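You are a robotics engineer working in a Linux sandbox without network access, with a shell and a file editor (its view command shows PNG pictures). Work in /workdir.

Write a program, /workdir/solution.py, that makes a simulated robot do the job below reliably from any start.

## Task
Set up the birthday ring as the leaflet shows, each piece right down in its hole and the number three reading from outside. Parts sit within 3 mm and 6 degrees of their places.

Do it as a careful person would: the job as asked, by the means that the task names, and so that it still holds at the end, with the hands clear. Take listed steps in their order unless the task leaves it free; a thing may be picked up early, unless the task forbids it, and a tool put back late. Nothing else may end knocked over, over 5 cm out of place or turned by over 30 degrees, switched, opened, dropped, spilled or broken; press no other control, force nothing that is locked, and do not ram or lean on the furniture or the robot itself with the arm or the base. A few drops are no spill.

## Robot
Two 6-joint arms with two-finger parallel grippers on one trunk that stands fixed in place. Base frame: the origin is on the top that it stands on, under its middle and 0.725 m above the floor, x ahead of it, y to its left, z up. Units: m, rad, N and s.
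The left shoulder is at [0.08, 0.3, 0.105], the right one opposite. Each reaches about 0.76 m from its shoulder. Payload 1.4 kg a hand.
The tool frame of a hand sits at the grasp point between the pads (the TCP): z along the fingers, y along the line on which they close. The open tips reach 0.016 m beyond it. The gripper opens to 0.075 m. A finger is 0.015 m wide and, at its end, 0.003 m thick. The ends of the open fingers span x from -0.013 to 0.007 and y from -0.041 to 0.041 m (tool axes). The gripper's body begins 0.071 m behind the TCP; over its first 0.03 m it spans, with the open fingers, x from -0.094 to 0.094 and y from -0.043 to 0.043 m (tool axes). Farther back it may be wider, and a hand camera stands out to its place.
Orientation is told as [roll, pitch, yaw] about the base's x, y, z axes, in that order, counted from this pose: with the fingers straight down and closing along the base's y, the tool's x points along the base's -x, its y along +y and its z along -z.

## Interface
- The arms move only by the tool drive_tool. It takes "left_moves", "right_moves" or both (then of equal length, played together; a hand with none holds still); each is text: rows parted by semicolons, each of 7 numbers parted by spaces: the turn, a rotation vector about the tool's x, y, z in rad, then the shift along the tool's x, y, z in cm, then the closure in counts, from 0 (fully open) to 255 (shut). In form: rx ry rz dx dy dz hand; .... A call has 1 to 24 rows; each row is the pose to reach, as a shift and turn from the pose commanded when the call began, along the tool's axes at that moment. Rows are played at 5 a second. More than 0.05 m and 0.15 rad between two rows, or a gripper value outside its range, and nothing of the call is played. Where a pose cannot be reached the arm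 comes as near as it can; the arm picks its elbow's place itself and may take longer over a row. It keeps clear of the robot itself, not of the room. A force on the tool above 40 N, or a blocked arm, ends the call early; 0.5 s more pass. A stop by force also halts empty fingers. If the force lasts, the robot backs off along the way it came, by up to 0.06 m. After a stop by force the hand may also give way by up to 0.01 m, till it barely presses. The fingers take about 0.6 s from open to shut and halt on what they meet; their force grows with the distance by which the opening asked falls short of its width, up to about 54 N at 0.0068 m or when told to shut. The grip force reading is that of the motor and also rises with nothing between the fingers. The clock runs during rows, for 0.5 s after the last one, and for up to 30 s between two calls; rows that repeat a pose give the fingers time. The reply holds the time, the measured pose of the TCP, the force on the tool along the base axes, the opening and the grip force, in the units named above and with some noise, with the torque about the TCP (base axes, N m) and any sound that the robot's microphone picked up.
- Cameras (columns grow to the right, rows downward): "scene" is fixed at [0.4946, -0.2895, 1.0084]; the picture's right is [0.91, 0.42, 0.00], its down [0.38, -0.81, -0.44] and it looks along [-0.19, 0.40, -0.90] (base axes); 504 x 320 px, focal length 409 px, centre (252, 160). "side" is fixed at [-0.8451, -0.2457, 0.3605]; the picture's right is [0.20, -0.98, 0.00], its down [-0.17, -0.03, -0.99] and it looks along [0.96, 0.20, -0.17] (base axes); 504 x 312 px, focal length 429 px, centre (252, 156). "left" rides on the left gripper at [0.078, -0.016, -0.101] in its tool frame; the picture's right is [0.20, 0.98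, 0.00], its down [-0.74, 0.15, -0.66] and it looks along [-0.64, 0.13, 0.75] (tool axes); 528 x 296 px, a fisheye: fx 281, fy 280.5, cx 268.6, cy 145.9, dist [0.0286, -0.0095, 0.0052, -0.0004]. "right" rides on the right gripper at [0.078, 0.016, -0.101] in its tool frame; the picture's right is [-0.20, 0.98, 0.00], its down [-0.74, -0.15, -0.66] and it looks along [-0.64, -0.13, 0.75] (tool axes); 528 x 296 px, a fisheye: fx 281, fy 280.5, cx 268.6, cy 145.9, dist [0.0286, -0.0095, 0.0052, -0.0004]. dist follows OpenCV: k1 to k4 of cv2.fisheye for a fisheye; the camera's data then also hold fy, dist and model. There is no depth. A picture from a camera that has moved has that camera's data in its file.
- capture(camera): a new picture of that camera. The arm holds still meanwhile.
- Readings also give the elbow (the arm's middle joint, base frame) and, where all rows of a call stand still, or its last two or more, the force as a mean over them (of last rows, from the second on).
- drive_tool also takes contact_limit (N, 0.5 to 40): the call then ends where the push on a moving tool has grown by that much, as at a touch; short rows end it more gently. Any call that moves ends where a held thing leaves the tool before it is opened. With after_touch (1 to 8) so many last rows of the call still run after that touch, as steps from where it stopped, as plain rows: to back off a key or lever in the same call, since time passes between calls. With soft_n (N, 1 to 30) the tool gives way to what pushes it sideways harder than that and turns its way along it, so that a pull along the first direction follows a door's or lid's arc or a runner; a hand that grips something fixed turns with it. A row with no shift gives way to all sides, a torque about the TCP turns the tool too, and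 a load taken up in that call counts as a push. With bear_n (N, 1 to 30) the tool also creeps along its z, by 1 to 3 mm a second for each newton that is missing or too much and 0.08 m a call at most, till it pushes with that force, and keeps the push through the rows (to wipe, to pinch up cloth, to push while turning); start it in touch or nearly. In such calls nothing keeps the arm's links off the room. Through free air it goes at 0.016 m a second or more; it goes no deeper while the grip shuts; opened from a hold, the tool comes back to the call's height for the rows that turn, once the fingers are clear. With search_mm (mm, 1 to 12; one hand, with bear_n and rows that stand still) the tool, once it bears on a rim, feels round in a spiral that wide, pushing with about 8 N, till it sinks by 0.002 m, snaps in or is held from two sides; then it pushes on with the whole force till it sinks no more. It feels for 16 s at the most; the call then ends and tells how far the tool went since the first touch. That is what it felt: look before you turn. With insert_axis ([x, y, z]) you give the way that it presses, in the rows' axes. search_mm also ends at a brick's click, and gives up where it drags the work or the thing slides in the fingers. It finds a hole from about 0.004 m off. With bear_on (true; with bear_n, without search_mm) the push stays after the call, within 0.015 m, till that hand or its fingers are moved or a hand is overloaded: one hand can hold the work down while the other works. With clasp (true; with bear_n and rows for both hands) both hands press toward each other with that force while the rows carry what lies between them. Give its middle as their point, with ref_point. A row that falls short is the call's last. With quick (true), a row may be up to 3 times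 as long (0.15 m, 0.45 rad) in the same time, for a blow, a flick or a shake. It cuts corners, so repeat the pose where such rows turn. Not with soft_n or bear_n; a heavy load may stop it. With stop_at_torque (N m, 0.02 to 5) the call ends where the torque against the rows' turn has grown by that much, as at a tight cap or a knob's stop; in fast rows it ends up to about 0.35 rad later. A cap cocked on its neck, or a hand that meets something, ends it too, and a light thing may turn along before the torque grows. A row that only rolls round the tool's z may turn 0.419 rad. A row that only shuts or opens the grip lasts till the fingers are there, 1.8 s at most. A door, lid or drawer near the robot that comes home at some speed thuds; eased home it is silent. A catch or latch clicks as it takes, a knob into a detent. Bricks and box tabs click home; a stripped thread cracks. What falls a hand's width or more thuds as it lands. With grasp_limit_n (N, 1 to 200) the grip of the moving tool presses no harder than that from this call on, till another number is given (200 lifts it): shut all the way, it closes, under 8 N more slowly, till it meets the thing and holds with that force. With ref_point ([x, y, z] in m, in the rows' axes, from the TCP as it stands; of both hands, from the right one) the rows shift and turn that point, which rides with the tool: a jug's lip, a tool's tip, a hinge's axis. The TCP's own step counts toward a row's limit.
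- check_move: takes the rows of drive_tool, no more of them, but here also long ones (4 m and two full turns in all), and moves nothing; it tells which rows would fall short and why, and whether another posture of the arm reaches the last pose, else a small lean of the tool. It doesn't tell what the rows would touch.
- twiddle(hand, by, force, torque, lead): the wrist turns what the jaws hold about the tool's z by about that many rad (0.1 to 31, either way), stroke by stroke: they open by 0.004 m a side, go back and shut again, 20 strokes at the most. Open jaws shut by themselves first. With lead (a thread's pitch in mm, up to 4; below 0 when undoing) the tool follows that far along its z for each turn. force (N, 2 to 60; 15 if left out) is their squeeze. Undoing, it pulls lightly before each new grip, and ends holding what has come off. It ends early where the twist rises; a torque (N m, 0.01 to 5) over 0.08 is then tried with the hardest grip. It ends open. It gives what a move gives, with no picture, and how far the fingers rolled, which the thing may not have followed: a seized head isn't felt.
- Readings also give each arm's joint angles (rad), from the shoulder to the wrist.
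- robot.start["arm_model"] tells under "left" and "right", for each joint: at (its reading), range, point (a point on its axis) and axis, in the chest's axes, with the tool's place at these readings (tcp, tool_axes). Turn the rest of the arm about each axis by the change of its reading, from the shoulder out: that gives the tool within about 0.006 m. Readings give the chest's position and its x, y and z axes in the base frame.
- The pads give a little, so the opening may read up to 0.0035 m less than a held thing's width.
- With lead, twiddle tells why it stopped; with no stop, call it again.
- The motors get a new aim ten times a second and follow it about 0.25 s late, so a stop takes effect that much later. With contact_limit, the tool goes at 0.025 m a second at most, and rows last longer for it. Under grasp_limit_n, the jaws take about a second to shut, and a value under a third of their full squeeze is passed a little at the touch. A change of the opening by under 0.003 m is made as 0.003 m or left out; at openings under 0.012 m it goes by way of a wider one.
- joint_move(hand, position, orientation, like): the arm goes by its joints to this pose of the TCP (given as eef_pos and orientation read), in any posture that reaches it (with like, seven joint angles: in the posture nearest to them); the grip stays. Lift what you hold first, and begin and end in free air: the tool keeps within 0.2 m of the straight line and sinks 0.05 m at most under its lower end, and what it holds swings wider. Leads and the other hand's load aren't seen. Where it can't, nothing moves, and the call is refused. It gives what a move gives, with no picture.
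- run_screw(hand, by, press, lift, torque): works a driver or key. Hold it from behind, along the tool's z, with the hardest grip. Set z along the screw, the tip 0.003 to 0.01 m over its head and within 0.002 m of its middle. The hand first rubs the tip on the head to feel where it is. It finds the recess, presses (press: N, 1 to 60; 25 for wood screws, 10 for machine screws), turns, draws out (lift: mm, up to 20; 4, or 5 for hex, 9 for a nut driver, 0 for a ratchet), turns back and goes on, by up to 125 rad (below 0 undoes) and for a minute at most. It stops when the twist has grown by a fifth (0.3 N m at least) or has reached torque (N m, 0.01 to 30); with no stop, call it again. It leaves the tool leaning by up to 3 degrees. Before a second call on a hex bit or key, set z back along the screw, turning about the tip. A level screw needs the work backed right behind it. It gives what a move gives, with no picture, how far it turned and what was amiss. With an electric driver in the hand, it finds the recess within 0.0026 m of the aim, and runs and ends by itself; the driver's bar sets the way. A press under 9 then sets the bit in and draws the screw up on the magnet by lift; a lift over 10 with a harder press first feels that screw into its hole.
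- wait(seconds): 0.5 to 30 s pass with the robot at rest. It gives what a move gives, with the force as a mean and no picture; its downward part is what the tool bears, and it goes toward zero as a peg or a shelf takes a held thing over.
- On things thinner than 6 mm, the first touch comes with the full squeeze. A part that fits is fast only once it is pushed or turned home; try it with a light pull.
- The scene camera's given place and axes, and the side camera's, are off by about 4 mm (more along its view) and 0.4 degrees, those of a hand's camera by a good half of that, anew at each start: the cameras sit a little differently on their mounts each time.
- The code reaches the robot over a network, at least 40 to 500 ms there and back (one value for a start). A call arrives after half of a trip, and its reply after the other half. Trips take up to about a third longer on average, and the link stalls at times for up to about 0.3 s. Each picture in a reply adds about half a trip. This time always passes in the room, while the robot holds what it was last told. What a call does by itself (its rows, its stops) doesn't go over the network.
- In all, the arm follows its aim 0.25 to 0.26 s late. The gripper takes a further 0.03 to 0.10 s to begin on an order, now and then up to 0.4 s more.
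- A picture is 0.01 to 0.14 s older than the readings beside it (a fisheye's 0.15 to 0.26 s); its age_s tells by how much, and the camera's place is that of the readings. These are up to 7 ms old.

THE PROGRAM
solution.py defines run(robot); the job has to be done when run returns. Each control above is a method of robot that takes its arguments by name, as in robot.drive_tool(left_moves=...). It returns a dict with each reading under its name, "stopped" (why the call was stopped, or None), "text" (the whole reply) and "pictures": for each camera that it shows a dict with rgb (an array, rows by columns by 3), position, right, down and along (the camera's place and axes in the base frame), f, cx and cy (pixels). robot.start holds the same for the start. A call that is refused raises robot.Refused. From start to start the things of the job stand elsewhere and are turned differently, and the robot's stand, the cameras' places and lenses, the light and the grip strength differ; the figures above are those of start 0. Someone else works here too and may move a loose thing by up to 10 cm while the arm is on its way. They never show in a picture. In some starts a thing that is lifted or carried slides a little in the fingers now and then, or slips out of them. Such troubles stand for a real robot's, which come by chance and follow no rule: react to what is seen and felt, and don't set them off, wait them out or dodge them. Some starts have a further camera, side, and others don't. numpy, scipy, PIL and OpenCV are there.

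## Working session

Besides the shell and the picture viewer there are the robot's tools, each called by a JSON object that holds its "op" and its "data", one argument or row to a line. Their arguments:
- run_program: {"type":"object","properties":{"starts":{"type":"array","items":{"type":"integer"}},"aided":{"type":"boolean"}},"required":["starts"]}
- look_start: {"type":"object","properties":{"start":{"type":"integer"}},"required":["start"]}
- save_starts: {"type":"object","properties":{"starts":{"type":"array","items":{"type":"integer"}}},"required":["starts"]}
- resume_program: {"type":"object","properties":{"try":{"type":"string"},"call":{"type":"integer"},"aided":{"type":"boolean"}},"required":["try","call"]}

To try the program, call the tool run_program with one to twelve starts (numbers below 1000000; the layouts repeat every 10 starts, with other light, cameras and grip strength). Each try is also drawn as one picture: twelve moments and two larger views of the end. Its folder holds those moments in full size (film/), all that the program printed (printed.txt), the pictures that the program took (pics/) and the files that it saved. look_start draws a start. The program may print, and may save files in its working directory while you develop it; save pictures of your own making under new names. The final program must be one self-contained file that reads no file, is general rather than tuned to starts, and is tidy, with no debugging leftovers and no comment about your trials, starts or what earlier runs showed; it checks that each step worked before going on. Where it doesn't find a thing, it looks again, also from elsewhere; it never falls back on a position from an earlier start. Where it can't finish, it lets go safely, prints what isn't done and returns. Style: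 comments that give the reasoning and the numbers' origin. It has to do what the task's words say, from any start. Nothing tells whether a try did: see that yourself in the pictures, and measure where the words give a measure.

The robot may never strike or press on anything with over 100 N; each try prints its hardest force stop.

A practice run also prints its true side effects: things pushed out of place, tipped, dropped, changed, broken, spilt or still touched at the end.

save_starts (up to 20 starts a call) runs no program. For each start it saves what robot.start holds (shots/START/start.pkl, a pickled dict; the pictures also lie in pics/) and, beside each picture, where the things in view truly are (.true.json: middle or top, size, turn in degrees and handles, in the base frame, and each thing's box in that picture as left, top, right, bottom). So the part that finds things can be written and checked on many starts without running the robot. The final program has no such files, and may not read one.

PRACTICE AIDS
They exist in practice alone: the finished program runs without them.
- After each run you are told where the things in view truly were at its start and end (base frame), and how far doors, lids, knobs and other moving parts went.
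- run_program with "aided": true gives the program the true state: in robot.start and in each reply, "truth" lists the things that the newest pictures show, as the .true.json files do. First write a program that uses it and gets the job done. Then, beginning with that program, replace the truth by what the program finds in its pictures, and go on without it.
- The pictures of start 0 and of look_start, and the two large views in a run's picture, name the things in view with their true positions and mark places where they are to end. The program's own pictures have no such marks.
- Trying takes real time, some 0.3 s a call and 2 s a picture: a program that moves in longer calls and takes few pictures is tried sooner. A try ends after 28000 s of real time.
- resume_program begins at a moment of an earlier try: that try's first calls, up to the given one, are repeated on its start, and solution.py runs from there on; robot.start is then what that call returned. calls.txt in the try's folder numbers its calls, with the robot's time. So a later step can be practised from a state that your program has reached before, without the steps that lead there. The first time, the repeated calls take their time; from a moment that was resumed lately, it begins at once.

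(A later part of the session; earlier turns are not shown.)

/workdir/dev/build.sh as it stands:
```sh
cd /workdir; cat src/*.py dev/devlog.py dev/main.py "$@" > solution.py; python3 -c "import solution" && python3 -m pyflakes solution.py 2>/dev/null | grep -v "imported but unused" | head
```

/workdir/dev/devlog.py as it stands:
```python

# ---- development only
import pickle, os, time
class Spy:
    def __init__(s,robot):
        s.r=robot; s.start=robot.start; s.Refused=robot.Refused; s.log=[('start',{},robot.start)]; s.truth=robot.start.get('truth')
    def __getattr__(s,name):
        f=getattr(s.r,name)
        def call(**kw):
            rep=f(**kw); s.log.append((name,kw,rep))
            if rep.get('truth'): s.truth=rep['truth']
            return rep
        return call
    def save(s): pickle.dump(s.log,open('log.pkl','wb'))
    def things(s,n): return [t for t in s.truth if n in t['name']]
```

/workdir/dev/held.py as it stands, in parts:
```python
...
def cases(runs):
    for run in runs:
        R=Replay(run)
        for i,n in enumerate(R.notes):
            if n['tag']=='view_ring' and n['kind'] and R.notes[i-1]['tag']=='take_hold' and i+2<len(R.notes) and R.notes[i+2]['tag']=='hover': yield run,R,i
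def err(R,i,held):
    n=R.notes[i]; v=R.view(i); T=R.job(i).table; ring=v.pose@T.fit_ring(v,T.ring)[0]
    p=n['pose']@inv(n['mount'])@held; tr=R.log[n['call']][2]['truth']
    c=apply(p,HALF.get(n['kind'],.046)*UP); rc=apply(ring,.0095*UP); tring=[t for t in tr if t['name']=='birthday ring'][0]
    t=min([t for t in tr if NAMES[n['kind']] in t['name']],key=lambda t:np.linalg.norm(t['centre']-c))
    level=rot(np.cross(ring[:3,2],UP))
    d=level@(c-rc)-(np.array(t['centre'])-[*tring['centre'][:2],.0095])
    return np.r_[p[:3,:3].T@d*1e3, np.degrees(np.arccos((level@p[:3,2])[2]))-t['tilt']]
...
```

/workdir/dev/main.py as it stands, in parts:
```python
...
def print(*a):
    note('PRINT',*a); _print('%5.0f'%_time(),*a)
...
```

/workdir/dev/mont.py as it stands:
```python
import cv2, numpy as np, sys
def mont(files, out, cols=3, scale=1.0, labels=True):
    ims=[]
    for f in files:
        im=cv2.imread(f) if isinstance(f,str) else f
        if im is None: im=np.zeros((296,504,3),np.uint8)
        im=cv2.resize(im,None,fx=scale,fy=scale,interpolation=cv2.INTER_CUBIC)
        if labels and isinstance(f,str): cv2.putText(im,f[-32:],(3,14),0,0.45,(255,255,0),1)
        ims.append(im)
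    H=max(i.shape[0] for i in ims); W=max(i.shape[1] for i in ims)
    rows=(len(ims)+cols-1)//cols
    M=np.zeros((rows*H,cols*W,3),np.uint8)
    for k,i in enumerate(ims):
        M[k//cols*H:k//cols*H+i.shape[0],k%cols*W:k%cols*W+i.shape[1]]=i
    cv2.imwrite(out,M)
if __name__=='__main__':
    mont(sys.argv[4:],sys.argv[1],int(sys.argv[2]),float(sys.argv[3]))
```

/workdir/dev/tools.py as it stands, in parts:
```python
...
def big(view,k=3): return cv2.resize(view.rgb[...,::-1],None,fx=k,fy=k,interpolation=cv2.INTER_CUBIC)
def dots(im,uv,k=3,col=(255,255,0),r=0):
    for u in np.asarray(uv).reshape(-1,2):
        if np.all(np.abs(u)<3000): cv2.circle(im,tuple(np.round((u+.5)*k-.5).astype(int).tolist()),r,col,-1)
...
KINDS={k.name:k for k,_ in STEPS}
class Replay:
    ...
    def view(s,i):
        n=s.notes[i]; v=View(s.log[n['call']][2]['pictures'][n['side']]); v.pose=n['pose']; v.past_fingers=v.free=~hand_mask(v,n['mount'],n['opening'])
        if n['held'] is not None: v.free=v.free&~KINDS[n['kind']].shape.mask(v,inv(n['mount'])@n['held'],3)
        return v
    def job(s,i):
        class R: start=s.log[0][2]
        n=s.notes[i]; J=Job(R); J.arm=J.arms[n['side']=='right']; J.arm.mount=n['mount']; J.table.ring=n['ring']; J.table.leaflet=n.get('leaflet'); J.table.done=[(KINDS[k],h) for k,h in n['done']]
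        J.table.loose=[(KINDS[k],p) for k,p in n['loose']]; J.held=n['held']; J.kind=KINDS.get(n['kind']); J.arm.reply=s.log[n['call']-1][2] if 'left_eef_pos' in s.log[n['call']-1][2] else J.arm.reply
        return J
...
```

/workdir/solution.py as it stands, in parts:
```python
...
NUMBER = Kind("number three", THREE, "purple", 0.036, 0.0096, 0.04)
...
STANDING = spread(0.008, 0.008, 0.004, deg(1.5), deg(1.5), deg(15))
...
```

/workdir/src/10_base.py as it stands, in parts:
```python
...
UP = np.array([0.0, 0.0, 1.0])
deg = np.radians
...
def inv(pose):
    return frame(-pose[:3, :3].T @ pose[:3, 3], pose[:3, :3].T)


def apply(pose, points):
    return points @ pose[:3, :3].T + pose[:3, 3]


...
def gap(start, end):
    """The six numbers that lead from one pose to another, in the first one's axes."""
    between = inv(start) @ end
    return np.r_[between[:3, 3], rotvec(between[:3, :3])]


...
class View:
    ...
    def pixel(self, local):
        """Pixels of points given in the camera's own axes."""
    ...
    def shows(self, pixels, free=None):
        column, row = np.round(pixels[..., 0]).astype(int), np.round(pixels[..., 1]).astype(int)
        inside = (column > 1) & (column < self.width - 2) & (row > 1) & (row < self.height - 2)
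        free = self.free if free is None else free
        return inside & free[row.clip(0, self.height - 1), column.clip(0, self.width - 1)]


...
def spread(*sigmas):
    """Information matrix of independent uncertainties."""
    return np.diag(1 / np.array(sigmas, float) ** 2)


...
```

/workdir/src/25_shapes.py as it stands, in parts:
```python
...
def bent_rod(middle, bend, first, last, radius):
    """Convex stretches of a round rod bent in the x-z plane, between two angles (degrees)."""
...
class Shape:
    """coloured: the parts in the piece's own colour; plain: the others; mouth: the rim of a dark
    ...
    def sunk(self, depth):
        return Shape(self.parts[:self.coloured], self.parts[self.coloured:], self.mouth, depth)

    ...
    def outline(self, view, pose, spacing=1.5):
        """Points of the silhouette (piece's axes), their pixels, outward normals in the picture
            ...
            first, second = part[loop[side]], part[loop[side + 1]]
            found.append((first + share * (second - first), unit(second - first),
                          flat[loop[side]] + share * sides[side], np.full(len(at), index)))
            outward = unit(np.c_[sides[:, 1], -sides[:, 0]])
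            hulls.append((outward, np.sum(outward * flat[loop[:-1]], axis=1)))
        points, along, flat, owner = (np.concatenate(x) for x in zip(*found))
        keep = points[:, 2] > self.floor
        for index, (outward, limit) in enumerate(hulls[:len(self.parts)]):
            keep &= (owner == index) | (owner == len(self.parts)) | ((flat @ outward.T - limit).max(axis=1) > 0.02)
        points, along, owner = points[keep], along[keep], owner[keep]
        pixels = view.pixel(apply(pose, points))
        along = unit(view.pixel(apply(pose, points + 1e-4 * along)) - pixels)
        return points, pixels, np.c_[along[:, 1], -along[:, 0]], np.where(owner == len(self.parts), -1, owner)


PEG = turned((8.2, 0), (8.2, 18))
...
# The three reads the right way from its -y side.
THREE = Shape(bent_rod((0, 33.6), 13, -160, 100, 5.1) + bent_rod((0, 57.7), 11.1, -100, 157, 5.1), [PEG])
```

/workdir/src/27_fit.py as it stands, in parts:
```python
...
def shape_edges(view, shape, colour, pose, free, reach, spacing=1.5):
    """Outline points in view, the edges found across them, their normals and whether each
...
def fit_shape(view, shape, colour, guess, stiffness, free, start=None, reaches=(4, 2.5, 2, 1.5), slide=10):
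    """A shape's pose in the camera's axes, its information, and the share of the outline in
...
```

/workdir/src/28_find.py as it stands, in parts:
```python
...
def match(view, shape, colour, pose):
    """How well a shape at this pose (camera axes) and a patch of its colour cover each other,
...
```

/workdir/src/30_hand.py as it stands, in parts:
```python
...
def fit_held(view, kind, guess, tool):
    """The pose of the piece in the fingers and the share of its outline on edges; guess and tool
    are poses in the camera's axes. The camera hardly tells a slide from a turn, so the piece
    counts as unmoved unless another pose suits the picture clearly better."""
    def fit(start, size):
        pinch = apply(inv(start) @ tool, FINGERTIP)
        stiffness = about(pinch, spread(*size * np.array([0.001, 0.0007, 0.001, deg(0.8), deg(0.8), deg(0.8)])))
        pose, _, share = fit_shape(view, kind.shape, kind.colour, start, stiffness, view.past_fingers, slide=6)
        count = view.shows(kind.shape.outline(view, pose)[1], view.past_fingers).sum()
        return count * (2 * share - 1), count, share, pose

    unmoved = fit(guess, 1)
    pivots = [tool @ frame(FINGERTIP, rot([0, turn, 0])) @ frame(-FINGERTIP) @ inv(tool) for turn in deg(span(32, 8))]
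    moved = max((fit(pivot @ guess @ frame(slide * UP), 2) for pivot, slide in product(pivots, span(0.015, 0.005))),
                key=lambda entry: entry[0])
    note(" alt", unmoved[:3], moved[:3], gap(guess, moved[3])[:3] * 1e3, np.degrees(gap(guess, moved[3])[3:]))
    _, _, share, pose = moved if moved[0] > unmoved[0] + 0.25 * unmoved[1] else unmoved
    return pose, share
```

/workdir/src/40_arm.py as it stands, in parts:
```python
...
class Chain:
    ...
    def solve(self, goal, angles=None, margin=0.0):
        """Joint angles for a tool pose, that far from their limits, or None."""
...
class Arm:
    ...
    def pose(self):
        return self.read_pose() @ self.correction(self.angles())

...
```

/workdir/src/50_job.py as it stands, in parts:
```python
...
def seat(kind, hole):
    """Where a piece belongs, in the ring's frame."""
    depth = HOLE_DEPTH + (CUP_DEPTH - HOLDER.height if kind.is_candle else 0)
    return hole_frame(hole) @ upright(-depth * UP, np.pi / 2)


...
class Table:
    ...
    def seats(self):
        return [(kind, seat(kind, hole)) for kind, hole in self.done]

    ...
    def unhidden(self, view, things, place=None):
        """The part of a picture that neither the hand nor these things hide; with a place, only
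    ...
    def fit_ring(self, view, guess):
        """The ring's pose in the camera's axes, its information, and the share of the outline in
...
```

```bash
cd /workdir && sed -i 's/max(axis=1) > 0.02)/max(axis=1) > -0.02)/' src/25_shapes.py && cat > /tmp/a.py <<'E'
exec(open('dev/tools.py').read())
C=[]
for run in [r[5:] for r in sorted(glob.glob('runs/01[34]*'))]:
    if run in('013_start4','014_start6'): continue
    R=Replay(run)
    for j,n in enumerate(R.notes):
        if ('number three',0) in n['done'] and n['tag'] in('hover','place','view_ring') and j%2==0:
            v=R.view(j); T=R.job(j).table; ring=T.fit_ring(v,T.ring)[0]; loc=ring@seat(NUMBER,0)
            free=T.unhidden(v,[(k,v.pose@ring@s) for k,s in T.seats()],(v.pose@loc)[:3,3])
            if v.shows(v.pixel(apply(loc,THREE.core)),free).mean()>0.95:
                v.tints={'purple':v.tints['purple']}; C.append([v,loc,free])
    del R
print(len(C))
def model(p): return Shape(bent_rod((p[0],p[1]),p[2],p[3],p[4],p[10])+bent_rod((p[5],p[6]),p[7],p[8],p[9],p[10]),[PEG]).sunk(.019)
p=np.array([0,33.6,13,-160,100,0,57.7,11.1,-100,157,5.1]); st=np.array([.2,.2,.2,1,1,.2,.2,.2,1,1,.1])
def dist(S,v,loc,ed):
    _,px,n,_=S.outline(v,loc,0.7); k=cKDTree(px).query(ed)[1]; return np.sum((ed-px[k])*n[k],1)
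for it in range(4):
    S=model(p); Ss=[model(p+st*e) for e in np.eye(len(p))]; A=[];b=[];sh=[]
    for v,loc,free in C:
        l,_,s=fit_shape(v,S,'purple',loc,spread(3e-4,3e-4,3e-4,deg(.3),deg(.3),deg(3)),free,slide=0); sh.append(s)
        pts,ed,n,f=shape_edges(v,S,'purple',l,free,3 if it<2 else 2); ed=ed[f]; d=dist(S,v,l,ed); w=1/np.sqrt(1+(d/.7)**2)
        A.append(np.array([(dist(s,v,l,ed)-d).clip(-1,1) for s in Ss]).T*w[:,None]); b.append(d*w)
    A=np.vstack(A); b=np.concatenate(b); p=p-st*np.linalg.solve(A.T@A+0.3*np.eye(len(p)),A.T@b)*1.3; P=np.vstack(model(p).parts)
    print(np.mean(sh),b.std(),p,P.min(0)*1e3,P.max(0)*1e3)
S=model(p); ims=[]
for v,loc,free in C[::max(1,len(C)//12)][:12]:
    l=fit_shape(v,S,'purple',loc,spread(3e-4,3e-4,3e-4,deg(.3),deg(.3),deg(3)),free,slide=0)[0]; k=4; im=big(v,k); px=S.outline(v,l)[1]; dots(im,px,k,(0,255,0),0)
    c=((px.min(0)+px.max(0))/2*k).astype(int)+300; im=cv2.copyMakeBorder(im,300,300,300,300,0); ims.append(im[c[1]-200:c[1]+200,c[0]-130:c[0]+130])
mont(ims,'v/a.png',6)
E
python3 /tmp/a.py 2>&1 | cut -c1-200
```

```text
26
0.9423957481319535 0.24911064430778068 [   0.08   33.85   12.8  -158.42   99.34    0.01   57.82   10.97  -99.93  157.2     5.11] [-16.58  -8.2    0.  ] [17.96  8.2  73.66]
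0.9578211532671574 0.21540080222611577 [   0.05   33.96   12.8  -157.76   98.51    0.03   57.91   10.9  -100.12  157.64    5.11] [-16.53  -8.2    0.  ] [17.93  8.2  73.69]
0.9490909253163681 0.20585193447670613 [   0.06   34.01   12.8  -157.53   98.28    0.06   57.97   10.85 -100.27  158.      5.11] [-16.5  -8.2   0. ] [17.93  8.2  73.72]
0.9531313515805995 0.20565822306445883 [   0.04   34.05   12.82 -157.29   98.04    0.07   58.     10.84 -100.33  158.24    5.11] [-16.5  -8.2   0. ] [17.93  8.2  73.73]
```

View /workdir/v/a.png

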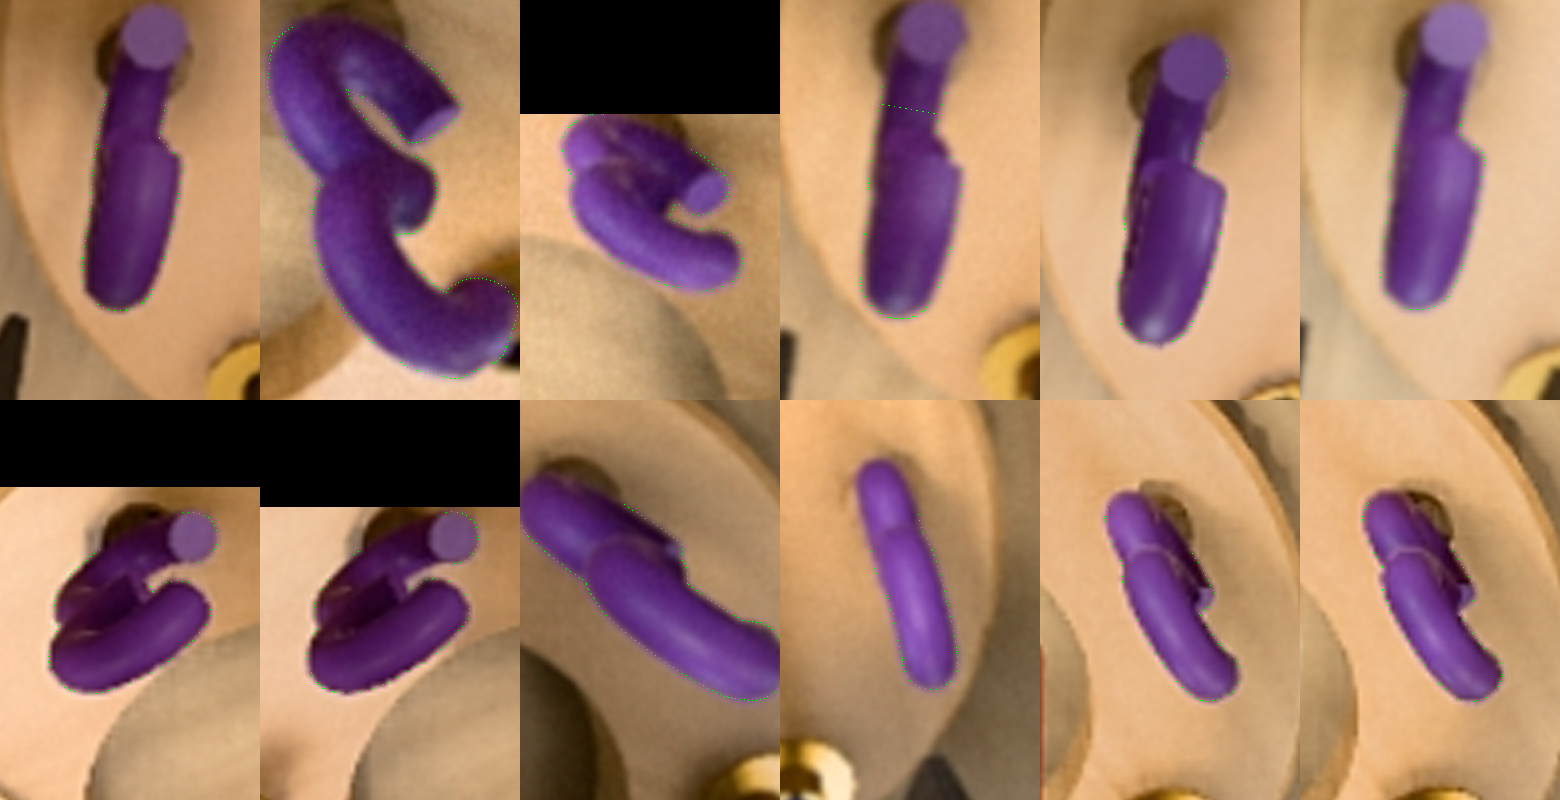

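```bash
cd /workdir && sed -i 's/bent_rod((0, 33.6), 13, -160, 100, 5.1) + bent_rod((0, 57.7), 11.1, -100, 157, 5.1)/bent_rod((0, 34), 12.8, -157, 98, 5.1) + bent_rod((0, 58), 10.85, -100, 158, 5.1)/' src/25_shapes.py && cat > /tmp/a.py <<'E'
exec(open('dev/held.py').read().split("if __name__")[0])
import time
np.set_printoptions(precision=1)
def note(*a): print('   ',*[np.round(np.array(x,float),1) if not isinstance(x,str) else x for x in a],end=' ')
ims=[]
for run,R,i in cases([r[5:] for r in sorted(glob.glob('runs/014*'))]):
    n=R.notes[i]; k=KINDS[n['kind']]; tc=inv(n['mount'])
    if k is not NUMBER: continue
    v=R.view(i-1); l,_,s=fit_shape(v,k.waiting,'purple',tc@n['held'],STANDING,v.free); print(run,round(s,2),gap(tc@n['held'],l)[:3]*1e3,np.degrees(gap(tc@n['held'],l)[3:]))
    held=n['mount']@l; held[1,3]-=apply(held,k.tip*UP)[1]
    for j in (i,i+1):
        v=R.view(j); loc,sh=fit_held(v,k,tc@held,tc); print(err(R,j,n['mount']@loc))
    im=big(v,4); pts,px,nn,part=THREE.outline(v,tc@held); dots(im,px,4,(0,255,0),0); dots(im,px[v.shows(px,v.past_fingers)],4,(255,255,0),1); ims.append(im[150:780,960:1160])
mont(ims,'v/a.png',8)
E
python3 /tmp/a.py 2>&1 | grep -v -i warn
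```

```text
014_start10 0.89 [-0.2 -1.  -0.3] [-0.2  0.3 -0.1]
     alt [ 44.  108.    0.7] [ 47.  109.    0.7] [ 1.9 -0.9  1.1] [-1.1 -1.2  0.4] [-1.4 -0.6 -1.1  0. ]
     alt [ 66.  110.    0.8] [ 70.1 111.    0.8] [-0.  -0.6  0.6] [-1.   1.6 -0.4] [-2.4  0.4  0.3  1.9]
014_start19 0.92 [-0.9 -0.5 -0.7] [-0.   0.6 -0. ]
     alt [ 51.5 108.    0.7] [ 54.5 109.    0.8] [ 2.8 -0.1  0.1] [-0.4 -0.4 -0.6] [-0.9  0.2 -0.7 -0.4]
     alt [ 85.2 107.    0.9] [ 88.3 106.    0.9] [ 3.6  0.1 -0.8] [ 0.7 -1.9  0.9] [-2.   0.7 -1.6  0.3]
014_start3 0.93 [-0.  -1.6 -0. ] [-0.   0.1 -0.1]
     alt [ 46.4 111.    0.7] [ 48.6 112.    0.7] [ 3.5 -0.5  0.9] [-1.1 -0.   0.1] [-1.4  1.2 -2.1  0.2]
     alt [ 82.  110.    0.9] [ 84.  110.    0.9] [ 3.6 -0.2  0.8] [-0.4 -0.8  0.1] [-1.6 -0.4 -1.   0.2]
014_start4 0.9 [-0.3 -0.1  0.1] [ 0.1 -0.1  0. ]
     alt [ 79.2 103.    0.9] [ 81.4 105.    0.9] [ 3.1 -0.3 -0.9] [-0.1 -0.6  1.1] [-1.4 -1.2 -0.6  0. ]
     alt [ 18.2 115.    0.6] [ 55.1 104.    0.8] [3.4 0.6 1.5] [ 0.4 -6.2  0.9] [-4.3 -0.2  2.8 -2.5]
014_start5 0.9 [ 0.7 -0.6  0.1] [-0.1 -0.1 -0.1]
     alt [ 47.4 114.    0.7] [ 52.5 112.    0.7] [ 2.5 -0.6 -1.9] [-1.4  2.5  1.8] [-2.   1.3 -0.2 -0.5]
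     alt [ 44.  116.    0.7] [ 66.  114.    0.8] [ 1.1 -0.7  1.3] [-0.4 -3.4 -0.2] [-3.6  0.1 -0.2  1.3]
014_start6 0.83 [-0.1 -1.5 -0.3] [-0.1  0.4 -0.2]
     alt [ 52.  110.    0.7] [ 54.  110.    0.7] [ 2.5 -0.9  1. ] [-1.4 -0.6  0.1] [-1.5  0.1 -0.5  0.2]
     alt [ 54.5 115.    0.7] [ 62.4 112.    0.8] [ 2.1 -0.7 -0.4] [-0.3  0.4  1.6] [-2.2 -0.9 -2.8  0.7]
014_start7 0.96 [-0.  -1.  -0.1] [-0.1  0.1 -0.3]
     alt [ 60.5 111.    0.8] [ 57.5 110.    0.8] [ 2.4 -0.5 -1.9] [-0.9 -0.2  0.7] [-1.9 -0.4  0.1 -0.4]
     alt [ 84.5 111.    0.9] [ 88.  108.    0.9] [ 2.5 -0.5 -2. ] [-0.8 -0.6  0.7] [-1.3 -0.2 -1.   0.3]
014_start8 0.93 [-0.9 -0.7  0.5] [0.  0.  0.1]
     alt [ 67.6 110.    0.8] [ 87.8 110.    0.9] [ 2.8 -0.3 -2. ] [-1.2  3.3  0.5] [-1.8 -0.8 -1.   0.2]
     alt [ 82.  110.    0.9] [ 87.8 110.    0.9] [ 1.9 -0.5 -0.1] [-0.9 -0.  -0.3] [-0.6 -0.2 -0.1  0.8]
```

View /workdir/v/a.png

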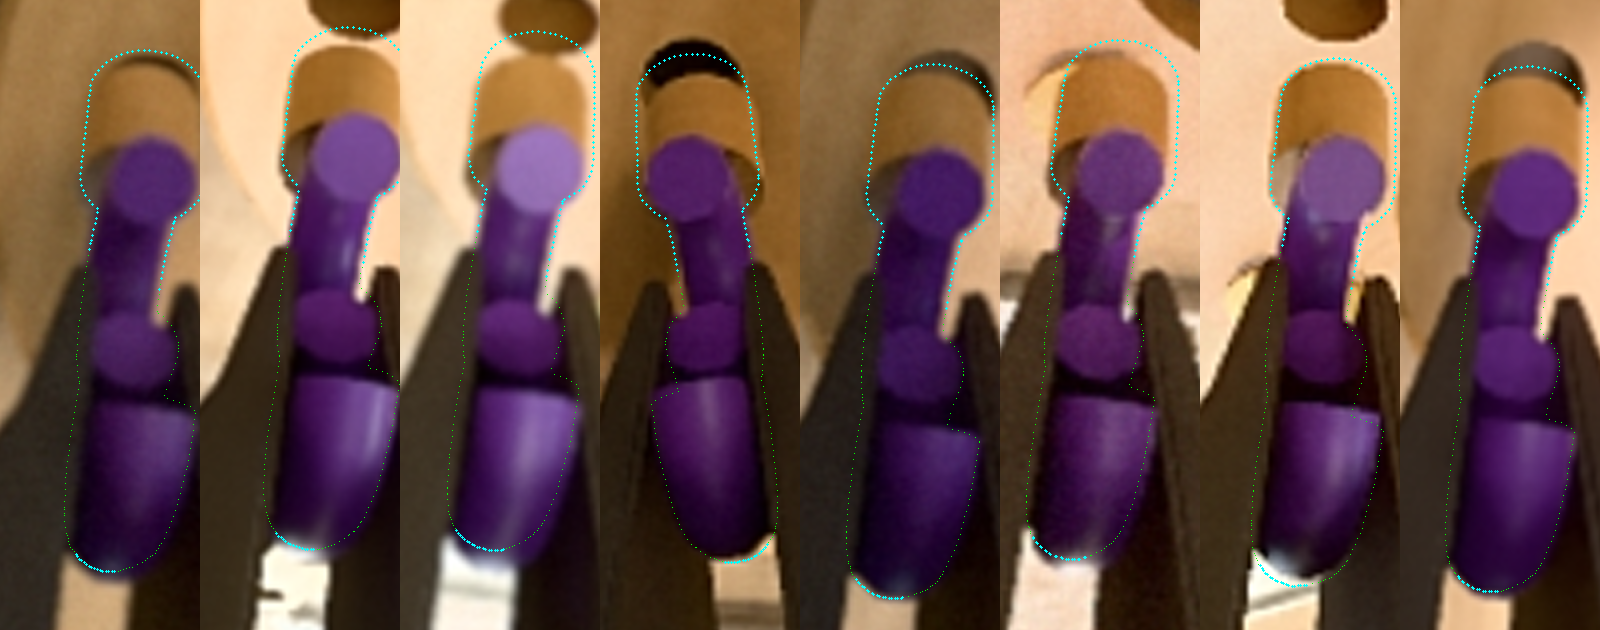

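```bash
cd /workdir && sed -i 's/product(pivots, span(0.015, 0.005))/product(pivots, span(0.015, 0.005) - 0.005)/; s/np.array(\[0.001, 0.0007, 0.001, deg(0.8)/np.array([0.0013, 0.0007, 0.0013, deg(0.8)/' src/30_hand.py && sh dev/build.sh && grep -n "check(" solution.py
```

```text
(no output)
```

{"op": "run_program", "data": {
  "starts": [20,21,22,23,24,25,26,27,28,29,30,31],
  "aided": true
}}

```text
start 20: the program ran to its end; ended at 600 s after 350 calls; force stops 0; side effects: none; picture: runs/015_start20/film.png
truly, at the start (base frame, m): birthday ring middle [0.311, 0.101, 0.01], turned -128.0 degrees; candle holder middle [0.48, 0.353, 0.02], turned -45.0 degrees; red birthday candle middle [0.46, 0.22, 0.051], turned -45.0 degrees; candle holder middle [0.442, 0.315, 0.02], turned -45.0 degrees; yellow birthday candle middle [0.537, 0.296, 0.051], turned -45.0 degrees; candle holder middle [0.404, 0.276, 0.02], turned -45.0 degrees; blue birthday candle middle [0.499, 0.258, 0.051], turned -45.0 degrees; wooden number three middle [0.103, -0.084, 0.043], turned -136.0 degrees; wooden fir tree middle [0.143, -0.044, 0.04], turned -136.0 degrees; wooden toadstool middle [0.066, -0.12, 0.037], turned -136.0 degrees; candle tray middle [0.47, 0.286, 0.009], turned -135.0 degrees; birthday ring leaflet middle [0.505, -0.162, 0.133], turned -133.0 degrees; figure tray middle [0.104, -0.082, 0.009], turned -136.0 degrees
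truly, at the end (base frame, m): birthday ring middle [0.313, 0.103, 0.01], turned -128.0 degrees; candle holder middle [0.325, 0.187, 0.02], turned -68.0 degrees; red birthday candle middle [0.234, 0.072, 0.056], turned -134.0 degrees; candle holder middle [0.379, 0.05, 0.02], turned -86.0 degrees; yellow birthday candle middle [0.38, 0.05, 0.056], turned -86.0 degrees; candle holder middle [0.234, 0.071, 0.02], turned -102.0 degrees; blue birthday candle middle [0.325, 0.187, 0.056], turned -63.0 degrees; wooden number three middle [0.245, 0.154, 0.043], turned -129.0 degrees; wooden fir tree middle [0.3, 0.019, 0.04], turned -69.0 degrees; wooden toadstool middle [0.392, 0.134, 0.037], turned -64.0 degrees; birthday ring leaflet middle [0.505, -0.162, 0.133], turned -133.0 degrees; candle tray middle [0.472, 0.289, 0.009], turned -134.0 degrees; figure tray middle [0.104, -0.085, 0.009], turned -135.0 degrees

start 21: the program ran to its end; ended at 620 s after 373 calls; force stops 0; side effects: none; picture: runs/015_start21/film.png
truly, at the start (base frame, m): birthday ring middle [0.308, 0.127, 0.01], turned -140.0 degrees; candle holder middle [0.515, 0.388, 0.02], turned -45.0 degrees; red birthday candle middle [0.496, 0.255, 0.051], turned -45.0 degrees; candle holder middle [0.477, 0.35, 0.02], turned -45.0 degrees; yellow birthday candle middle [0.572, 0.332, 0.051], turned -45.0 degrees; candle holder middle [0.439, 0.312, 0.02], turned -45.0 degrees; blue birthday candle middle [0.534, 0.293, 0.051], turned -45.0 degrees; wooden number three middle [0.137, -0.047, 0.043], turned -135.0 degrees; wooden fir tree middle [0.176, -0.008, 0.04], turned -135.0 degrees; wooden toadstool middle [0.1, -0.084, 0.037], turned -135.0 degrees; candle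 tray middle [0.506, 0.322, 0.009], turned -135.0 degrees; birthday ring leaflet middle [0.487, -0.151, 0.133], turned -133.0 degrees; figure tray middle [0.138, -0.046, 0.009], turned -135.0 degrees
truly, at the end (base frame, m): birthday ring middle [0.308, 0.126, 0.01], turned -140.0 degrees; candle holder middle [0.363, 0.061, 0.02], turned -88.0 degrees; red birthday candle middle [0.224, 0.112, 0.056], turned -139.0 degrees; candle holder middle [0.224, 0.112, 0.02], turned -96.0 degrees; yellow birthday candle middle [0.362, 0.061, 0.056], turned -89.0 degrees; candle holder middle [0.337, 0.207, 0.02], turned -75.0 degrees; blue birthday candle middle [0.337, 0.207, 0.056], turned -64.0 degrees; wooden number three middle [0.252, 0.19, 0.043], turned -140.0 degrees; wooden fir tree middle [0.278, 0.047, 0.04], turned -64.0 degrees; wooden toadstool middle [0.391, 0.141, 0.037], turned -77.0 degrees; birthday ring leaflet middle [0.487, -0.151, 0.133], turned -133.0 degrees; candle tray middle [0.51, 0.323, 0.009], turned -134.0 degrees
truly, parts that move: brown carton left bottom flap turns from 90 (shut) to 0 (open) degrees: 0 at the start, 0 to 0 on the way, 0 at the end; brown carton front bottom flap turns from 90 (shut) to 0 (open) degrees: 0 at the start, 0 to 0 on the way, 0 at the end; brown carton back bottom flap turns from 90 (shut) to 0 (open) degrees: 0 at the start, 0 to 0 on the way, 0 at the end

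start 22: the program ran to its end; ended at 543 s after 374 calls; force stops 0; side effects: none; picture: runs/015_start22/film.png
truly, at the start (base frame, m): birthday ring middle [0.257, 0.083, 0.01], turned -135.0 degrees; candle holder middle [0.461, 0.359, 0.02], turned -31.0 degrees; red birthday candle middle [0.474, 0.225, 0.051], turned -31.0 degrees; candle holder middle [0.433, 0.313, 0.02], turned -31.0 degrees; yellow birthday candle middle [0.529, 0.318, 0.051], turned -31.0 degrees; candle holder middle [0.405, 0.266, 0.02], turned -31.0 degrees; blue birthday candle middle [0.502, 0.272, 0.051], turned -31.0 degrees; wooden number three middle [0.108, -0.087, 0.043], turned -134.0 degrees; wooden fir tree middle [0.147, -0.047, 0.04], turned -134.0 degrees; wooden toadstool middle [0.071, -0.125, 0.037], turned -134.0 degrees; candle tray middle [0.467, 0.292, 0.009], turned -121.0 degrees; figure tray middle [0.109, -0.086, 0.009], turned -134.0 degrees; birthday ring leaflet middle [0.57, -0.084, 0.133], turned -130.0 degrees
truly, at the end (base frame, m): birthday ring middle [0.259, 0.083, 0.01], turned -135.0 degrees; candle holder middle [0.281, 0.165, 0.02], turned -56.0 degrees; red birthday candle middle [0.177, 0.062, 0.056], turned -140.0 degrees; candle holder middle [0.319, 0.023, 0.02], turned -59.0 degrees; yellow birthday candle middle [0.319, 0.024, 0.056], turned -89.0 degrees; candle holder middle [0.177, 0.062, 0.02], turned -106.0 degrees; blue birthday candle middle [0.281, 0.166, 0.056], turned -57.0 degrees; wooden number three middle [0.198, 0.142, 0.043], turned -135.0 degrees; wooden fir tree middle [0.237, 0.001, 0.04], turned -78.0 degrees; wooden toadstool middle [0.341, 0.105, 0.037], turned -68.0 degrees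; figure tray middle [0.11, -0.087, 0.009], turned -134.0 degrees; candle tray middle [0.472, 0.293, 0.009], turned -121.0 degrees; birthday ring leaflet middle [0.57, -0.084, 0.133], turned -130.0 degrees
   84 the candle holder is no longer where it was

start 23: the program ran to its end; ended at 563 s after 393 calls; force stops 0; side effects: none; picture: runs/015_start23/film.png
truly, at the start (base frame, m): birthday ring middle [0.287, 0.081, 0.01], turned -133.0 degrees; candle holder middle [0.482, 0.351, 0.02], turned -51.0 degrees; red birthday candle middle [0.448, 0.221, 0.051], turned -51.0 degrees; candle holder middle [0.44, 0.317, 0.02], turned -51.0 degrees; yellow birthday candle middle [0.533, 0.288, 0.051], turned -51.0 degrees; candle holder middle [0.398, 0.283, 0.02], turned -51.0 degrees; blue birthday candle middle [0.491, 0.254, 0.051], turned -51.0 degrees; wooden number three middle [0.11, -0.083, 0.043], turned -128.0 degrees; wooden fir tree middle [0.144, -0.039, 0.04], turned -128.0 degrees; wooden toadstool middle [0.078, -0.124, 0.037], turned -128.0 degrees; candle tray middle [0.465, 0.286, 0.009], turned -141.0 degrees; figure tray middle [0.111, -0.081, 0.009], turned -128.0 degrees; birthday ring leaflet middle [0.56, -0.089, 0.133], turned -132.0 degrees
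truly, at the end (base frame, m): birthday ring middle [0.286, 0.082, 0.01], turned -131.0 degrees; candle holder middle [0.303, 0.165, 0.02], turned -87.0 degrees; red birthday candle middle [0.206, 0.055, 0.056], turned -133.0 degrees; candle holder middle [0.35, 0.026, 0.02], turned -92.0 degrees; yellow birthday candle middle [0.35, 0.026, 0.056], turned -92.0 degrees; candle holder middle [0.206, 0.055, 0.02], turned -103.0 degrees; blue birthday candle middle [0.303, 0.165, 0.056], turned -73.0 degrees; wooden number three middle [0.221, 0.137, 0.043], turned -132.0 degrees; wooden fir tree middle [0.269, -0.001, 0.04], turned -67.0 degrees; wooden toadstool middle [0.367, 0.109, 0.037], turned -72.0 degrees; figure tray middle [0.112, -0.083, 0.009], turned -128.0 degrees; candle tray middle [0.468, 0.287, 0.009], turned -141.0 degrees; birthday ring leaflet middle [0.56, -0.089, 0.133], turned -132.0 degrees

start 24: the program ran to its end; ended at 707 s after 394 calls; force stops 0; side effects: none; picture: runs/015_start24/film.png
truly, at the start (base frame, m): birthday ring middle [0.276, -0.212, 0.01], turned -90.0 degrees; candle holder middle [0.23, 0.15, 0.02], turned 1.0 degrees; red birthday candle middle [0.313, 0.044, 0.051], turned 1.0 degrees; candle holder middle [0.232, 0.096, 0.02], turned 1.0 degrees; yellow birthday candle middle [0.31, 0.152, 0.051], turned 1.0 degrees; candle holder middle [0.233, 0.042, 0.02], turned 1.0 degrees; blue birthday candle middle [0.311, 0.098, 0.051], turned 1.0 degrees; wooden number three middle [0.289, -0.443, 0.043], turned -87.0 degrees; wooden fir tree middle [0.286, -0.387, 0.04], turned -87.0 degrees; wooden toadstool middle [0.292, -0.495, 0.037], turned -87.0 degrees; figure tray middle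 [0.289, -0.441, 0.009], turned -87.0 degrees; birthday ring leaflet middle [0.607, -0.171, 0.133], turned -91.0 degrees; candle tray middle [0.272, 0.097, 0.009], turned -89.0 degrees
truly, at the end (base frame, m): birthday ring middle [0.276, -0.211, 0.01], turned -90.0 degrees; candle holder middle [0.233, -0.138, 0.02], turned -33.0 degrees; red birthday candle middle [0.233, -0.285, 0.056], turned -95.0 degrees; candle holder middle [0.361, -0.211, 0.02], turned -50.0 degrees; yellow birthday candle middle [0.361, -0.211, 0.056], turned -44.0 degrees; candle holder middle [0.233, -0.285, 0.02], turned -77.0 degrees; blue birthday candle middle [0.233, -0.138, 0.056], turned -7.0 degrees; wooden number three middle [0.191, -0.214, 0.043], turned -92.0 degrees; wooden fir tree middle [0.318, -0.285, 0.04], turned -11.0 degrees; wooden toadstool middle [0.318, -0.138, 0.037], turned -16.0 degrees; figure tray middle [0.292, -0.442, 0.009], turned -87.0 degrees; candle tray middle [0.271, 0.103, 0.009], turned -88.0 degrees; birthday ring leaflet middle [0.607, -0.171, 0.133], turned -91.0 degrees

start 25: the program ran to its end; ended at 541 s after 385 calls; force stops 0; side effects: none; picture: runs/015_start25/film.png
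truly, at the start (base frame, m): birthday ring middle [0.347, 0.14, 0.01], turned -134.0 degrees; candle holder middle [0.515, 0.398, 0.02], turned -46.0 degrees; red birthday candle middle [0.494, 0.266, 0.051], turned -46.0 degrees; candle holder middle [0.476, 0.361, 0.02], turned -46.0 degrees; yellow birthday candle middle [0.571, 0.341, 0.051], turned -46.0 degrees; candle holder middle [0.438, 0.323, 0.02], turned -46.0 degrees; blue birthday candle middle [0.532, 0.304, 0.051], turned -46.0 degrees; wooden number three middle [0.122, -0.076, 0.043], turned -138.0 degrees; wooden fir tree middle [0.164, -0.038, 0.04], turned -138.0 degrees; wooden toadstool middle [0.084, -0.111, 0.037], turned -138.0 degrees; birthday ring leaflet middle [0.495, -0.165, 0.133], turned -128.0 degrees; candle tray middle [0.504, 0.332, 0.009], turned -136.0 degrees; figure tray middle [0.124, -0.074, 0.009], turned -138.0 degrees
truly, at the end (base frame, m): birthday ring middle [0.347, 0.139, 0.01], turned -134.0 degrees; candle holder middle [0.367, 0.222, 0.02], turned -65.0 degrees; red birthday candle middle [0.264, 0.116, 0.056], turned -120.0 degrees; candle holder middle [0.408, 0.08, 0.02], turned -70.0 degrees; yellow birthday candle middle [0.408, 0.08, 0.056], turned -101.0 degrees; candle holder middle [0.265, 0.115, 0.02], turned -87.0 degrees; blue birthday candle middle [0.367, 0.222, 0.056], turned -60.0 degrees; wooden number three middle [0.284, 0.197, 0.043], turned -135.0 degrees; wooden fir tree middle [0.326, 0.057, 0.04], turned -57.0 degrees; wooden toadstool middle [0.428, 0.163, 0.037], turned -63.0 degrees; birthday ring leaflet middle [0.495, -0.165, 0.133], turned -128.0 degrees; candle tray middle [0.508, 0.333, 0.009], turned -135.0 degrees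; figure tray middle [0.124, -0.077, 0.009], turned -138.0 degrees

start 26: the program ran to its end; ended at 617 s after 419 calls; force stops 0; side effects: none; picture: runs/015_start26/film.png
truly, at the start (base frame, m): birthday ring middle [0.293, 0.098, 0.01], turned -140.0 degrees; candle holder middle [0.464, 0.347, 0.02], turned -36.0 degrees; red birthday candle middle [0.466, 0.212, 0.051], turned -36.0 degrees; candle holder middle [0.432, 0.303, 0.02], turned -36.0 degrees; yellow birthday candle middle [0.529, 0.3, 0.051], turned -36.0 degrees; candle holder middle [0.401, 0.259, 0.02], turned -36.0 degrees; blue birthday candle middle [0.498, 0.256, 0.051], turned -36.0 degrees; wooden number three middle [0.099, -0.089, 0.043], turned -138.0 degrees; wooden fir tree middle [0.14, -0.051, 0.04], turned -138.0 degrees; wooden toadstool middle [0.06, -0.124, 0.037], turned -138.0 degrees; candle tray middle [0.465, 0.279, 0.009], turned -126.0 degrees; figure tray middle [0.1, -0.087, 0.009], turned -138.0 degrees; birthday ring leaflet middle [0.563, -0.09, 0.133], turned -131.0 degrees
truly, at the end (base frame, m): birthday ring middle [0.292, 0.098, 0.01], turned -139.0 degrees; candle holder middle [0.209, 0.081, 0.02], turned -109.0 degrees; red birthday candle middle [0.208, 0.081, 0.056], turned -140.0 degrees; candle holder middle [0.319, 0.178, 0.02], turned -53.0 degrees; yellow birthday candle middle [0.349, 0.034, 0.056], turned -88.0 degrees; candle holder middle [0.349, 0.034, 0.02], turned -88.0 degrees; blue birthday candle middle [0.319, 0.178, 0.056], turned -54.0 degrees; wooden number three middle [0.234, 0.16, 0.043], turned -138.0 degrees; wooden fir tree middle [0.265, 0.017, 0.04], turned -74.0 degrees; wooden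 toadstool middle [0.375, 0.115, 0.037], turned -57.0 degrees; candle tray middle [0.469, 0.281, 0.009], turned -125.0 degrees; figure tray middle [0.102, -0.089, 0.009], turned -138.0 degrees; birthday ring leaflet middle [0.563, -0.09, 0.133], turned -131.0 degrees
  370 the arm was stopped: out of reach

start 27: the program ran to its end; ended at 518 s after 364 calls; force stops 0; side effects: none; picture: runs/015_start27/film.png
truly, at the start (base frame, m): birthday ring middle [0.332, 0.14, 0.01], turned -140.0 degrees; candle holder middle [0.523, 0.4, 0.02], turned -47.0 degrees; red birthday candle middle [0.498, 0.268, 0.051], turned -47.0 degrees; candle holder middle [0.483, 0.363, 0.02], turned -47.0 degrees; yellow birthday candle middle [0.577, 0.341, 0.051], turned -47.0 degrees; candle holder middle [0.444, 0.326, 0.02], turned -47.0 degrees; blue birthday candle middle [0.538, 0.304, 0.051], turned -47.0 degrees; wooden number three middle [0.122, -0.074, 0.043], turned -144.0 degrees; wooden fir tree middle [0.167, -0.041, 0.04], turned -144.0 degrees; wooden toadstool middle [0.08, -0.104, 0.037], turned -144.0 degrees; birthday ring leaflet middle [0.508, -0.179, 0.133], turned -137.0 degrees; candle tray middle [0.511, 0.334, 0.009], turned -137.0 degrees; figure tray middle [0.124, -0.073, 0.009], turned -144.0 degrees
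truly, at the end (base frame, m): birthday ring middle [0.333, 0.139, 0.01], turned -141.0 degrees; candle holder middle [0.249, 0.125, 0.02], turned -95.0 degrees; red birthday candle middle [0.249, 0.126, 0.056], turned -126.0 degrees; candle holder middle [0.363, 0.218, 0.02], turned -60.0 degrees; yellow birthday candle middle [0.387, 0.073, 0.056], turned -107.0 degrees; candle holder middle [0.387, 0.073, 0.02], turned -77.0 degrees; blue birthday candle middle [0.363, 0.218, 0.056], turned -63.0 degrees; wooden number three middle [0.278, 0.204, 0.043], turned -142.0 degrees; wooden fir tree middle [0.303, 0.059, 0.04], turned -56.0 degrees; wooden toadstool middle [0.417, 0.153, 0.037], turned -70.0 degrees; birthday ring leaflet middle [0.508, -0.179, 0.133], turned -137.0 degrees; candle tray middle [0.514, 0.333, 0.009], turned -136.0 degrees; figure tray middle [0.125, -0.075, 0.009], turned -144.0 degrees

start 28: the simulator could not run this start; take another

start 29: the program ran to its end; ended at 530 s after 365 calls; force stops 0; side effects: none; picture: runs/015_start29/film.png
truly, at the start (base frame, m): birthday ring middle [0.291, 0.114, 0.01], turned -123.0 degrees; candle holder middle [0.472, 0.361, 0.02], turned -42.0 degrees; red birthday candle middle [0.46, 0.227, 0.051], turned -42.0 degrees; candle holder middle [0.436, 0.32, 0.02], turned -42.0 degrees; yellow birthday candle middle [0.532, 0.307, 0.051], turned -42.0 degrees; candle holder middle [0.4, 0.28, 0.02], turned -42.0 degrees; blue birthday candle middle [0.496, 0.267, 0.051], turned -42.0 degrees; wooden number three middle [0.106, -0.078, 0.043], turned -135.0 degrees; wooden fir tree middle [0.146, -0.038, 0.04], turned -135.0 degrees; wooden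 toadstool middle [0.069, -0.114, 0.037], turned -135.0 degrees; candle tray middle [0.466, 0.294, 0.009], turned -132.0 degrees; birthday ring leaflet middle [0.496, -0.145, 0.133], turned -145.0 degrees; figure tray middle [0.108, -0.076, 0.009], turned -135.0 degrees
truly, at the end (base frame, m): birthday ring middle [0.292, 0.116, 0.01], turned -125.0 degrees; candle holder middle [0.299, 0.201, 0.02], turned -66.0 degrees; red birthday candle middle [0.215, 0.079, 0.056], turned -137.0 degrees; candle holder middle [0.362, 0.067, 0.02], turned -87.0 degrees; yellow birthday candle middle [0.363, 0.067, 0.056], turned -80.0 degrees; candle holder middle [0.215, 0.079, 0.02], turned -105.0 degrees; blue birthday candle middle [0.299, 0.201, 0.056], turned -63.0 degrees; wooden number three middle [0.221, 0.163, 0.043], turned -125.0 degrees; wooden fir tree middle [0.285, 0.031, 0.04], turned -71.0 degrees; wooden toadstool middle [0.369, 0.152, 0.037], turned -61.0 degrees; birthday ring leaflet middle [0.496, -0.145, 0.133], turned -145.0 degrees; candle tray middle [0.47, 0.293, 0.009], turned -131.0 degrees; figure tray middle [0.108, -0.077, 0.009], turned -135.0 degrees

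start 30: the program ran to its end; ended at 561 s after 407 calls; force stops 0; side effects: none; picture: runs/015_start30/film.png
truly, at the start (base frame, m): birthday ring middle [0.311, 0.101, 0.01], turned -128.0 degrees; candle holder middle [0.48, 0.353, 0.02], turned -45.0 degrees; red birthday candle middle [0.46, 0.22, 0.051], turned -45.0 degrees; candle holder middle [0.442, 0.315, 0.02], turned -45.0 degrees; yellow birthday candle middle [0.537, 0.296, 0.051], turned -45.0 degrees; candle holder middle [0.404, 0.276, 0.02], turned -45.0 degrees; blue birthday candle middle [0.499, 0.258, 0.051], turned -45.0 degrees; wooden number three middle [0.103, -0.084, 0.043], turned -136.0 degrees; wooden fir tree middle [0.143, -0.044, 0.04], turned -136.0 degrees; wooden toadstool middle [0.066, -0.12, 0.037], turned -136.0 degrees; candle tray middle [0.47, 0.286, 0.009], turned -135.0 degrees; birthday ring leaflet middle [0.505, -0.162, 0.133], turned -133.0 degrees; figure tray middle [0.104, -0.082, 0.009], turned -136.0 degrees
truly, at the end (base frame, m): birthday ring middle [0.312, 0.101, 0.01], turned -128.0 degrees; candle holder middle [0.324, 0.186, 0.02], turned -70.0 degrees; red birthday candle middle [0.233, 0.07, 0.056], turned -131.0 degrees; candle holder middle [0.379, 0.049, 0.02], turned -31.0 degrees; yellow birthday candle middle [0.379, 0.049, 0.056], turned -88.0 degrees; candle holder middle [0.233, 0.07, 0.02], turned -101.0 degrees; blue birthday candle middle [0.324, 0.186, 0.056], turned -62.0 degrees; wooden number three middle [0.244, 0.153, 0.043], turned -128.0 degrees; wooden fir tree middle [0.299, 0.017, 0.04], turned -68.0 degrees; wooden toadstool middle [0.391, 0.133, 0.037], turned -64.0 degrees; birthday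 ring leaflet middle [0.505, -0.162, 0.133], turned -133.0 degrees; candle tray middle [0.472, 0.287, 0.009], turned -135.0 degrees; figure tray middle [0.105, -0.085, 0.009], turned -136.0 degrees
   81 the candle holder is no longer where it was

start 31: the program ran to its end; ended at 664 s after 365 calls; force stops 0; side effects: none; picture: runs/015_start31/film.png
truly, at the start (base frame, m): birthday ring middle [0.308, 0.127, 0.01], turned -140.0 degrees; candle holder middle [0.515, 0.388, 0.02], turned -45.0 degrees; red birthday candle middle [0.496, 0.255, 0.051], turned -45.0 degrees; candle holder middle [0.477, 0.35, 0.02], turned -45.0 degrees; yellow birthday candle middle [0.572, 0.332, 0.051], turned -45.0 degrees; candle holder middle [0.439, 0.312, 0.02], turned -45.0 degrees; blue birthday candle middle [0.534, 0.293, 0.051], turned -45.0 degrees; wooden number three middle [0.137, -0.047, 0.043], turned -135.0 degrees; wooden fir tree middle [0.176, -0.008, 0.04], turned -135.0 degrees; wooden toadstool middle [0.1, -0.084, 0.037], turned -135.0 degrees; candle tray middle [0.506, 0.322, 0.009], turned -135.0 degrees; birthday ring leaflet middle [0.487, -0.151, 0.133], turned -133.0 degrees; figure tray middle [0.138, -0.046, 0.009], turned -135.0 degrees
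truly, at the end (base frame, m): birthday ring middle [0.307, 0.127, 0.01], turned -140.0 degrees; candle holder middle [0.337, 0.206, 0.02], turned -62.0 degrees; red birthday candle middle [0.224, 0.112, 0.056], turned -131.0 degrees; candle holder middle [0.362, 0.061, 0.02], turned -92.0 degrees; yellow birthday candle middle [0.362, 0.061, 0.056], turned -98.0 degrees; candle holder middle [0.224, 0.112, 0.02], turned -99.0 degrees; blue birthday candle middle [0.337, 0.206, 0.056], turned -63.0 degrees; wooden number three middle [0.252, 0.191, 0.043], turned -141.0 degrees; wooden fir tree middle [0.278, 0.047, 0.04], turned -63.0 degrees; wooden toadstool middle [0.391, 0.141, 0.037], turned -81.0 degrees; birthday ring leaflet middle [0.487, -0.151, 0.133], turned -133.0 degrees; candle tray middle [0.508, 0.322, 0.009], turned -135.0 degrees
  162 the candle holder is no longer where it was
```

```bash
cd /workdir; cat > dev/scan.py <<'E'
import glob,re,sys,numpy as np
for f in sorted(glob.glob(f'runs/{sys.argv[1]}*/notes.txt')):
    out=[];kind=None;L=open(f).read().split('\n')
    for l in L:
        m=re.match(r'\s*\d+ pick (\D+) ',l)
        if m: kind=m.group(1)
        v=[float(x) for x in re.findall(r'-?\d+\.?\d*',l)]; w=l.split()
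        if len(w)<2: continue
        if w[1]=='held' and (v[1]<0.65 or max(map(abs,v[2:5]))>3.5 or max(map(abs,v[5:8]))>3): out.append(kind+':'+l.strip())
        if w[1] in('PRINT','short','heard'): out.append(l.strip()[:170])
        if w[1]=='mouth' and (min(v[1:3])<0.6 or max(map(abs,v[3:6]))>5): out.append(kind+':'+l.strip())
        if w[1]=='ring' and (v[1]<0.65 or (v[0]>30 and max(map(abs,v[2:5]))>7)): out.append(l.strip())
        if w[1]=='seat' and (v[1]<0.6 or v[4]>2 or abs(v[7])>3.4): out.append(l.strip())
        if w[1]=='final' and 'False' in l: out.append(l)
        if w[1]=='twisted' and abs(v[-1])>25: out.append(l)
    print(f,'presses',sum(' pressed' in l for l in L),'picks',sum(' pick ' in l for l in L)); 
    for o in out: print('    ',o)
E
python3 dev/scan.py 015
```

```text
runs/015_start20/notes.txt presses 9 picks 30
runs/015_start21/notes.txt presses 10 picks 29
     520 seat yellow candle 0.92 [-0.7  0.2  2.2] [-0.6 -1.1  0. ]
runs/015_start22/notes.txt presses 9 picks 31
     84 PRINT the candle holder is no longer where it was
runs/015_start23/notes.txt presses 11 picks 30
     number three:324 mouth 0.83 1.0 [ 5.2 -0.6 -0.2] foot [-1.3  0.4 18.4]
runs/015_start24/notes.txt presses 9 picks 33
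     453 seat number three 1.0 [-0.3 -0.2  0.1] [-0.1  1.  25. ]
     457 seat number three 0.96 [-0.   0.3 -1.5] [-0.1  0.6 25. ]
runs/015_start25/notes.txt presses 9 picks 34
runs/015_start26/notes.txt presses 11 picks 33
     367 short ['left hand out of reach, approached as far as the arm can: row 19 (row 19: joint 4 at its end (1 is at the shoulder); short by 0.004 m and 0.087 rad)']
     368 short ['left hand out of reach, approached as far as the arm can: row 1 (row 1: joint 4 at its end (1 is at the shoulder); short by 0.005 m and 0.087 rad)']
     369 short ['left hand out of reach, approached as far as the arm can: row 1 (row 1: joint 4 at its end (1 is at the shoulder); short by 0.005 m and 0.087 rad)']
     370 PRINT the arm was stopped: out of reach
runs/015_start27/notes.txt presses 9 picks 31
runs/015_start29/notes.txt presses 9 picks 32
     blue candle:490 held 0.99 [ 4.7 -0.3  1.1] [-0.7 -0.7 -0. ] 11.3
runs/015_start30/notes.txt presses 10 picks 32
     81 PRINT the candle holder is no longer where it was
runs/015_start31/notes.txt presses 9 picks 29
     162 PRINT the candle holder is no longer where it was
     toadstool:336 held 0.81 [-2.2  0.4 -0.1] [ 0.4  3.2 -0.1] 34.1
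     number three:394 held 0.8 [ 4.1 -0.6  0.3] [-0.5 -6.1  0.7] 9.6
     blue candle:615 held 1.0 [ 1.4 -0.4  1.2] [-0.3 -3.5  0.2] 11.0
```

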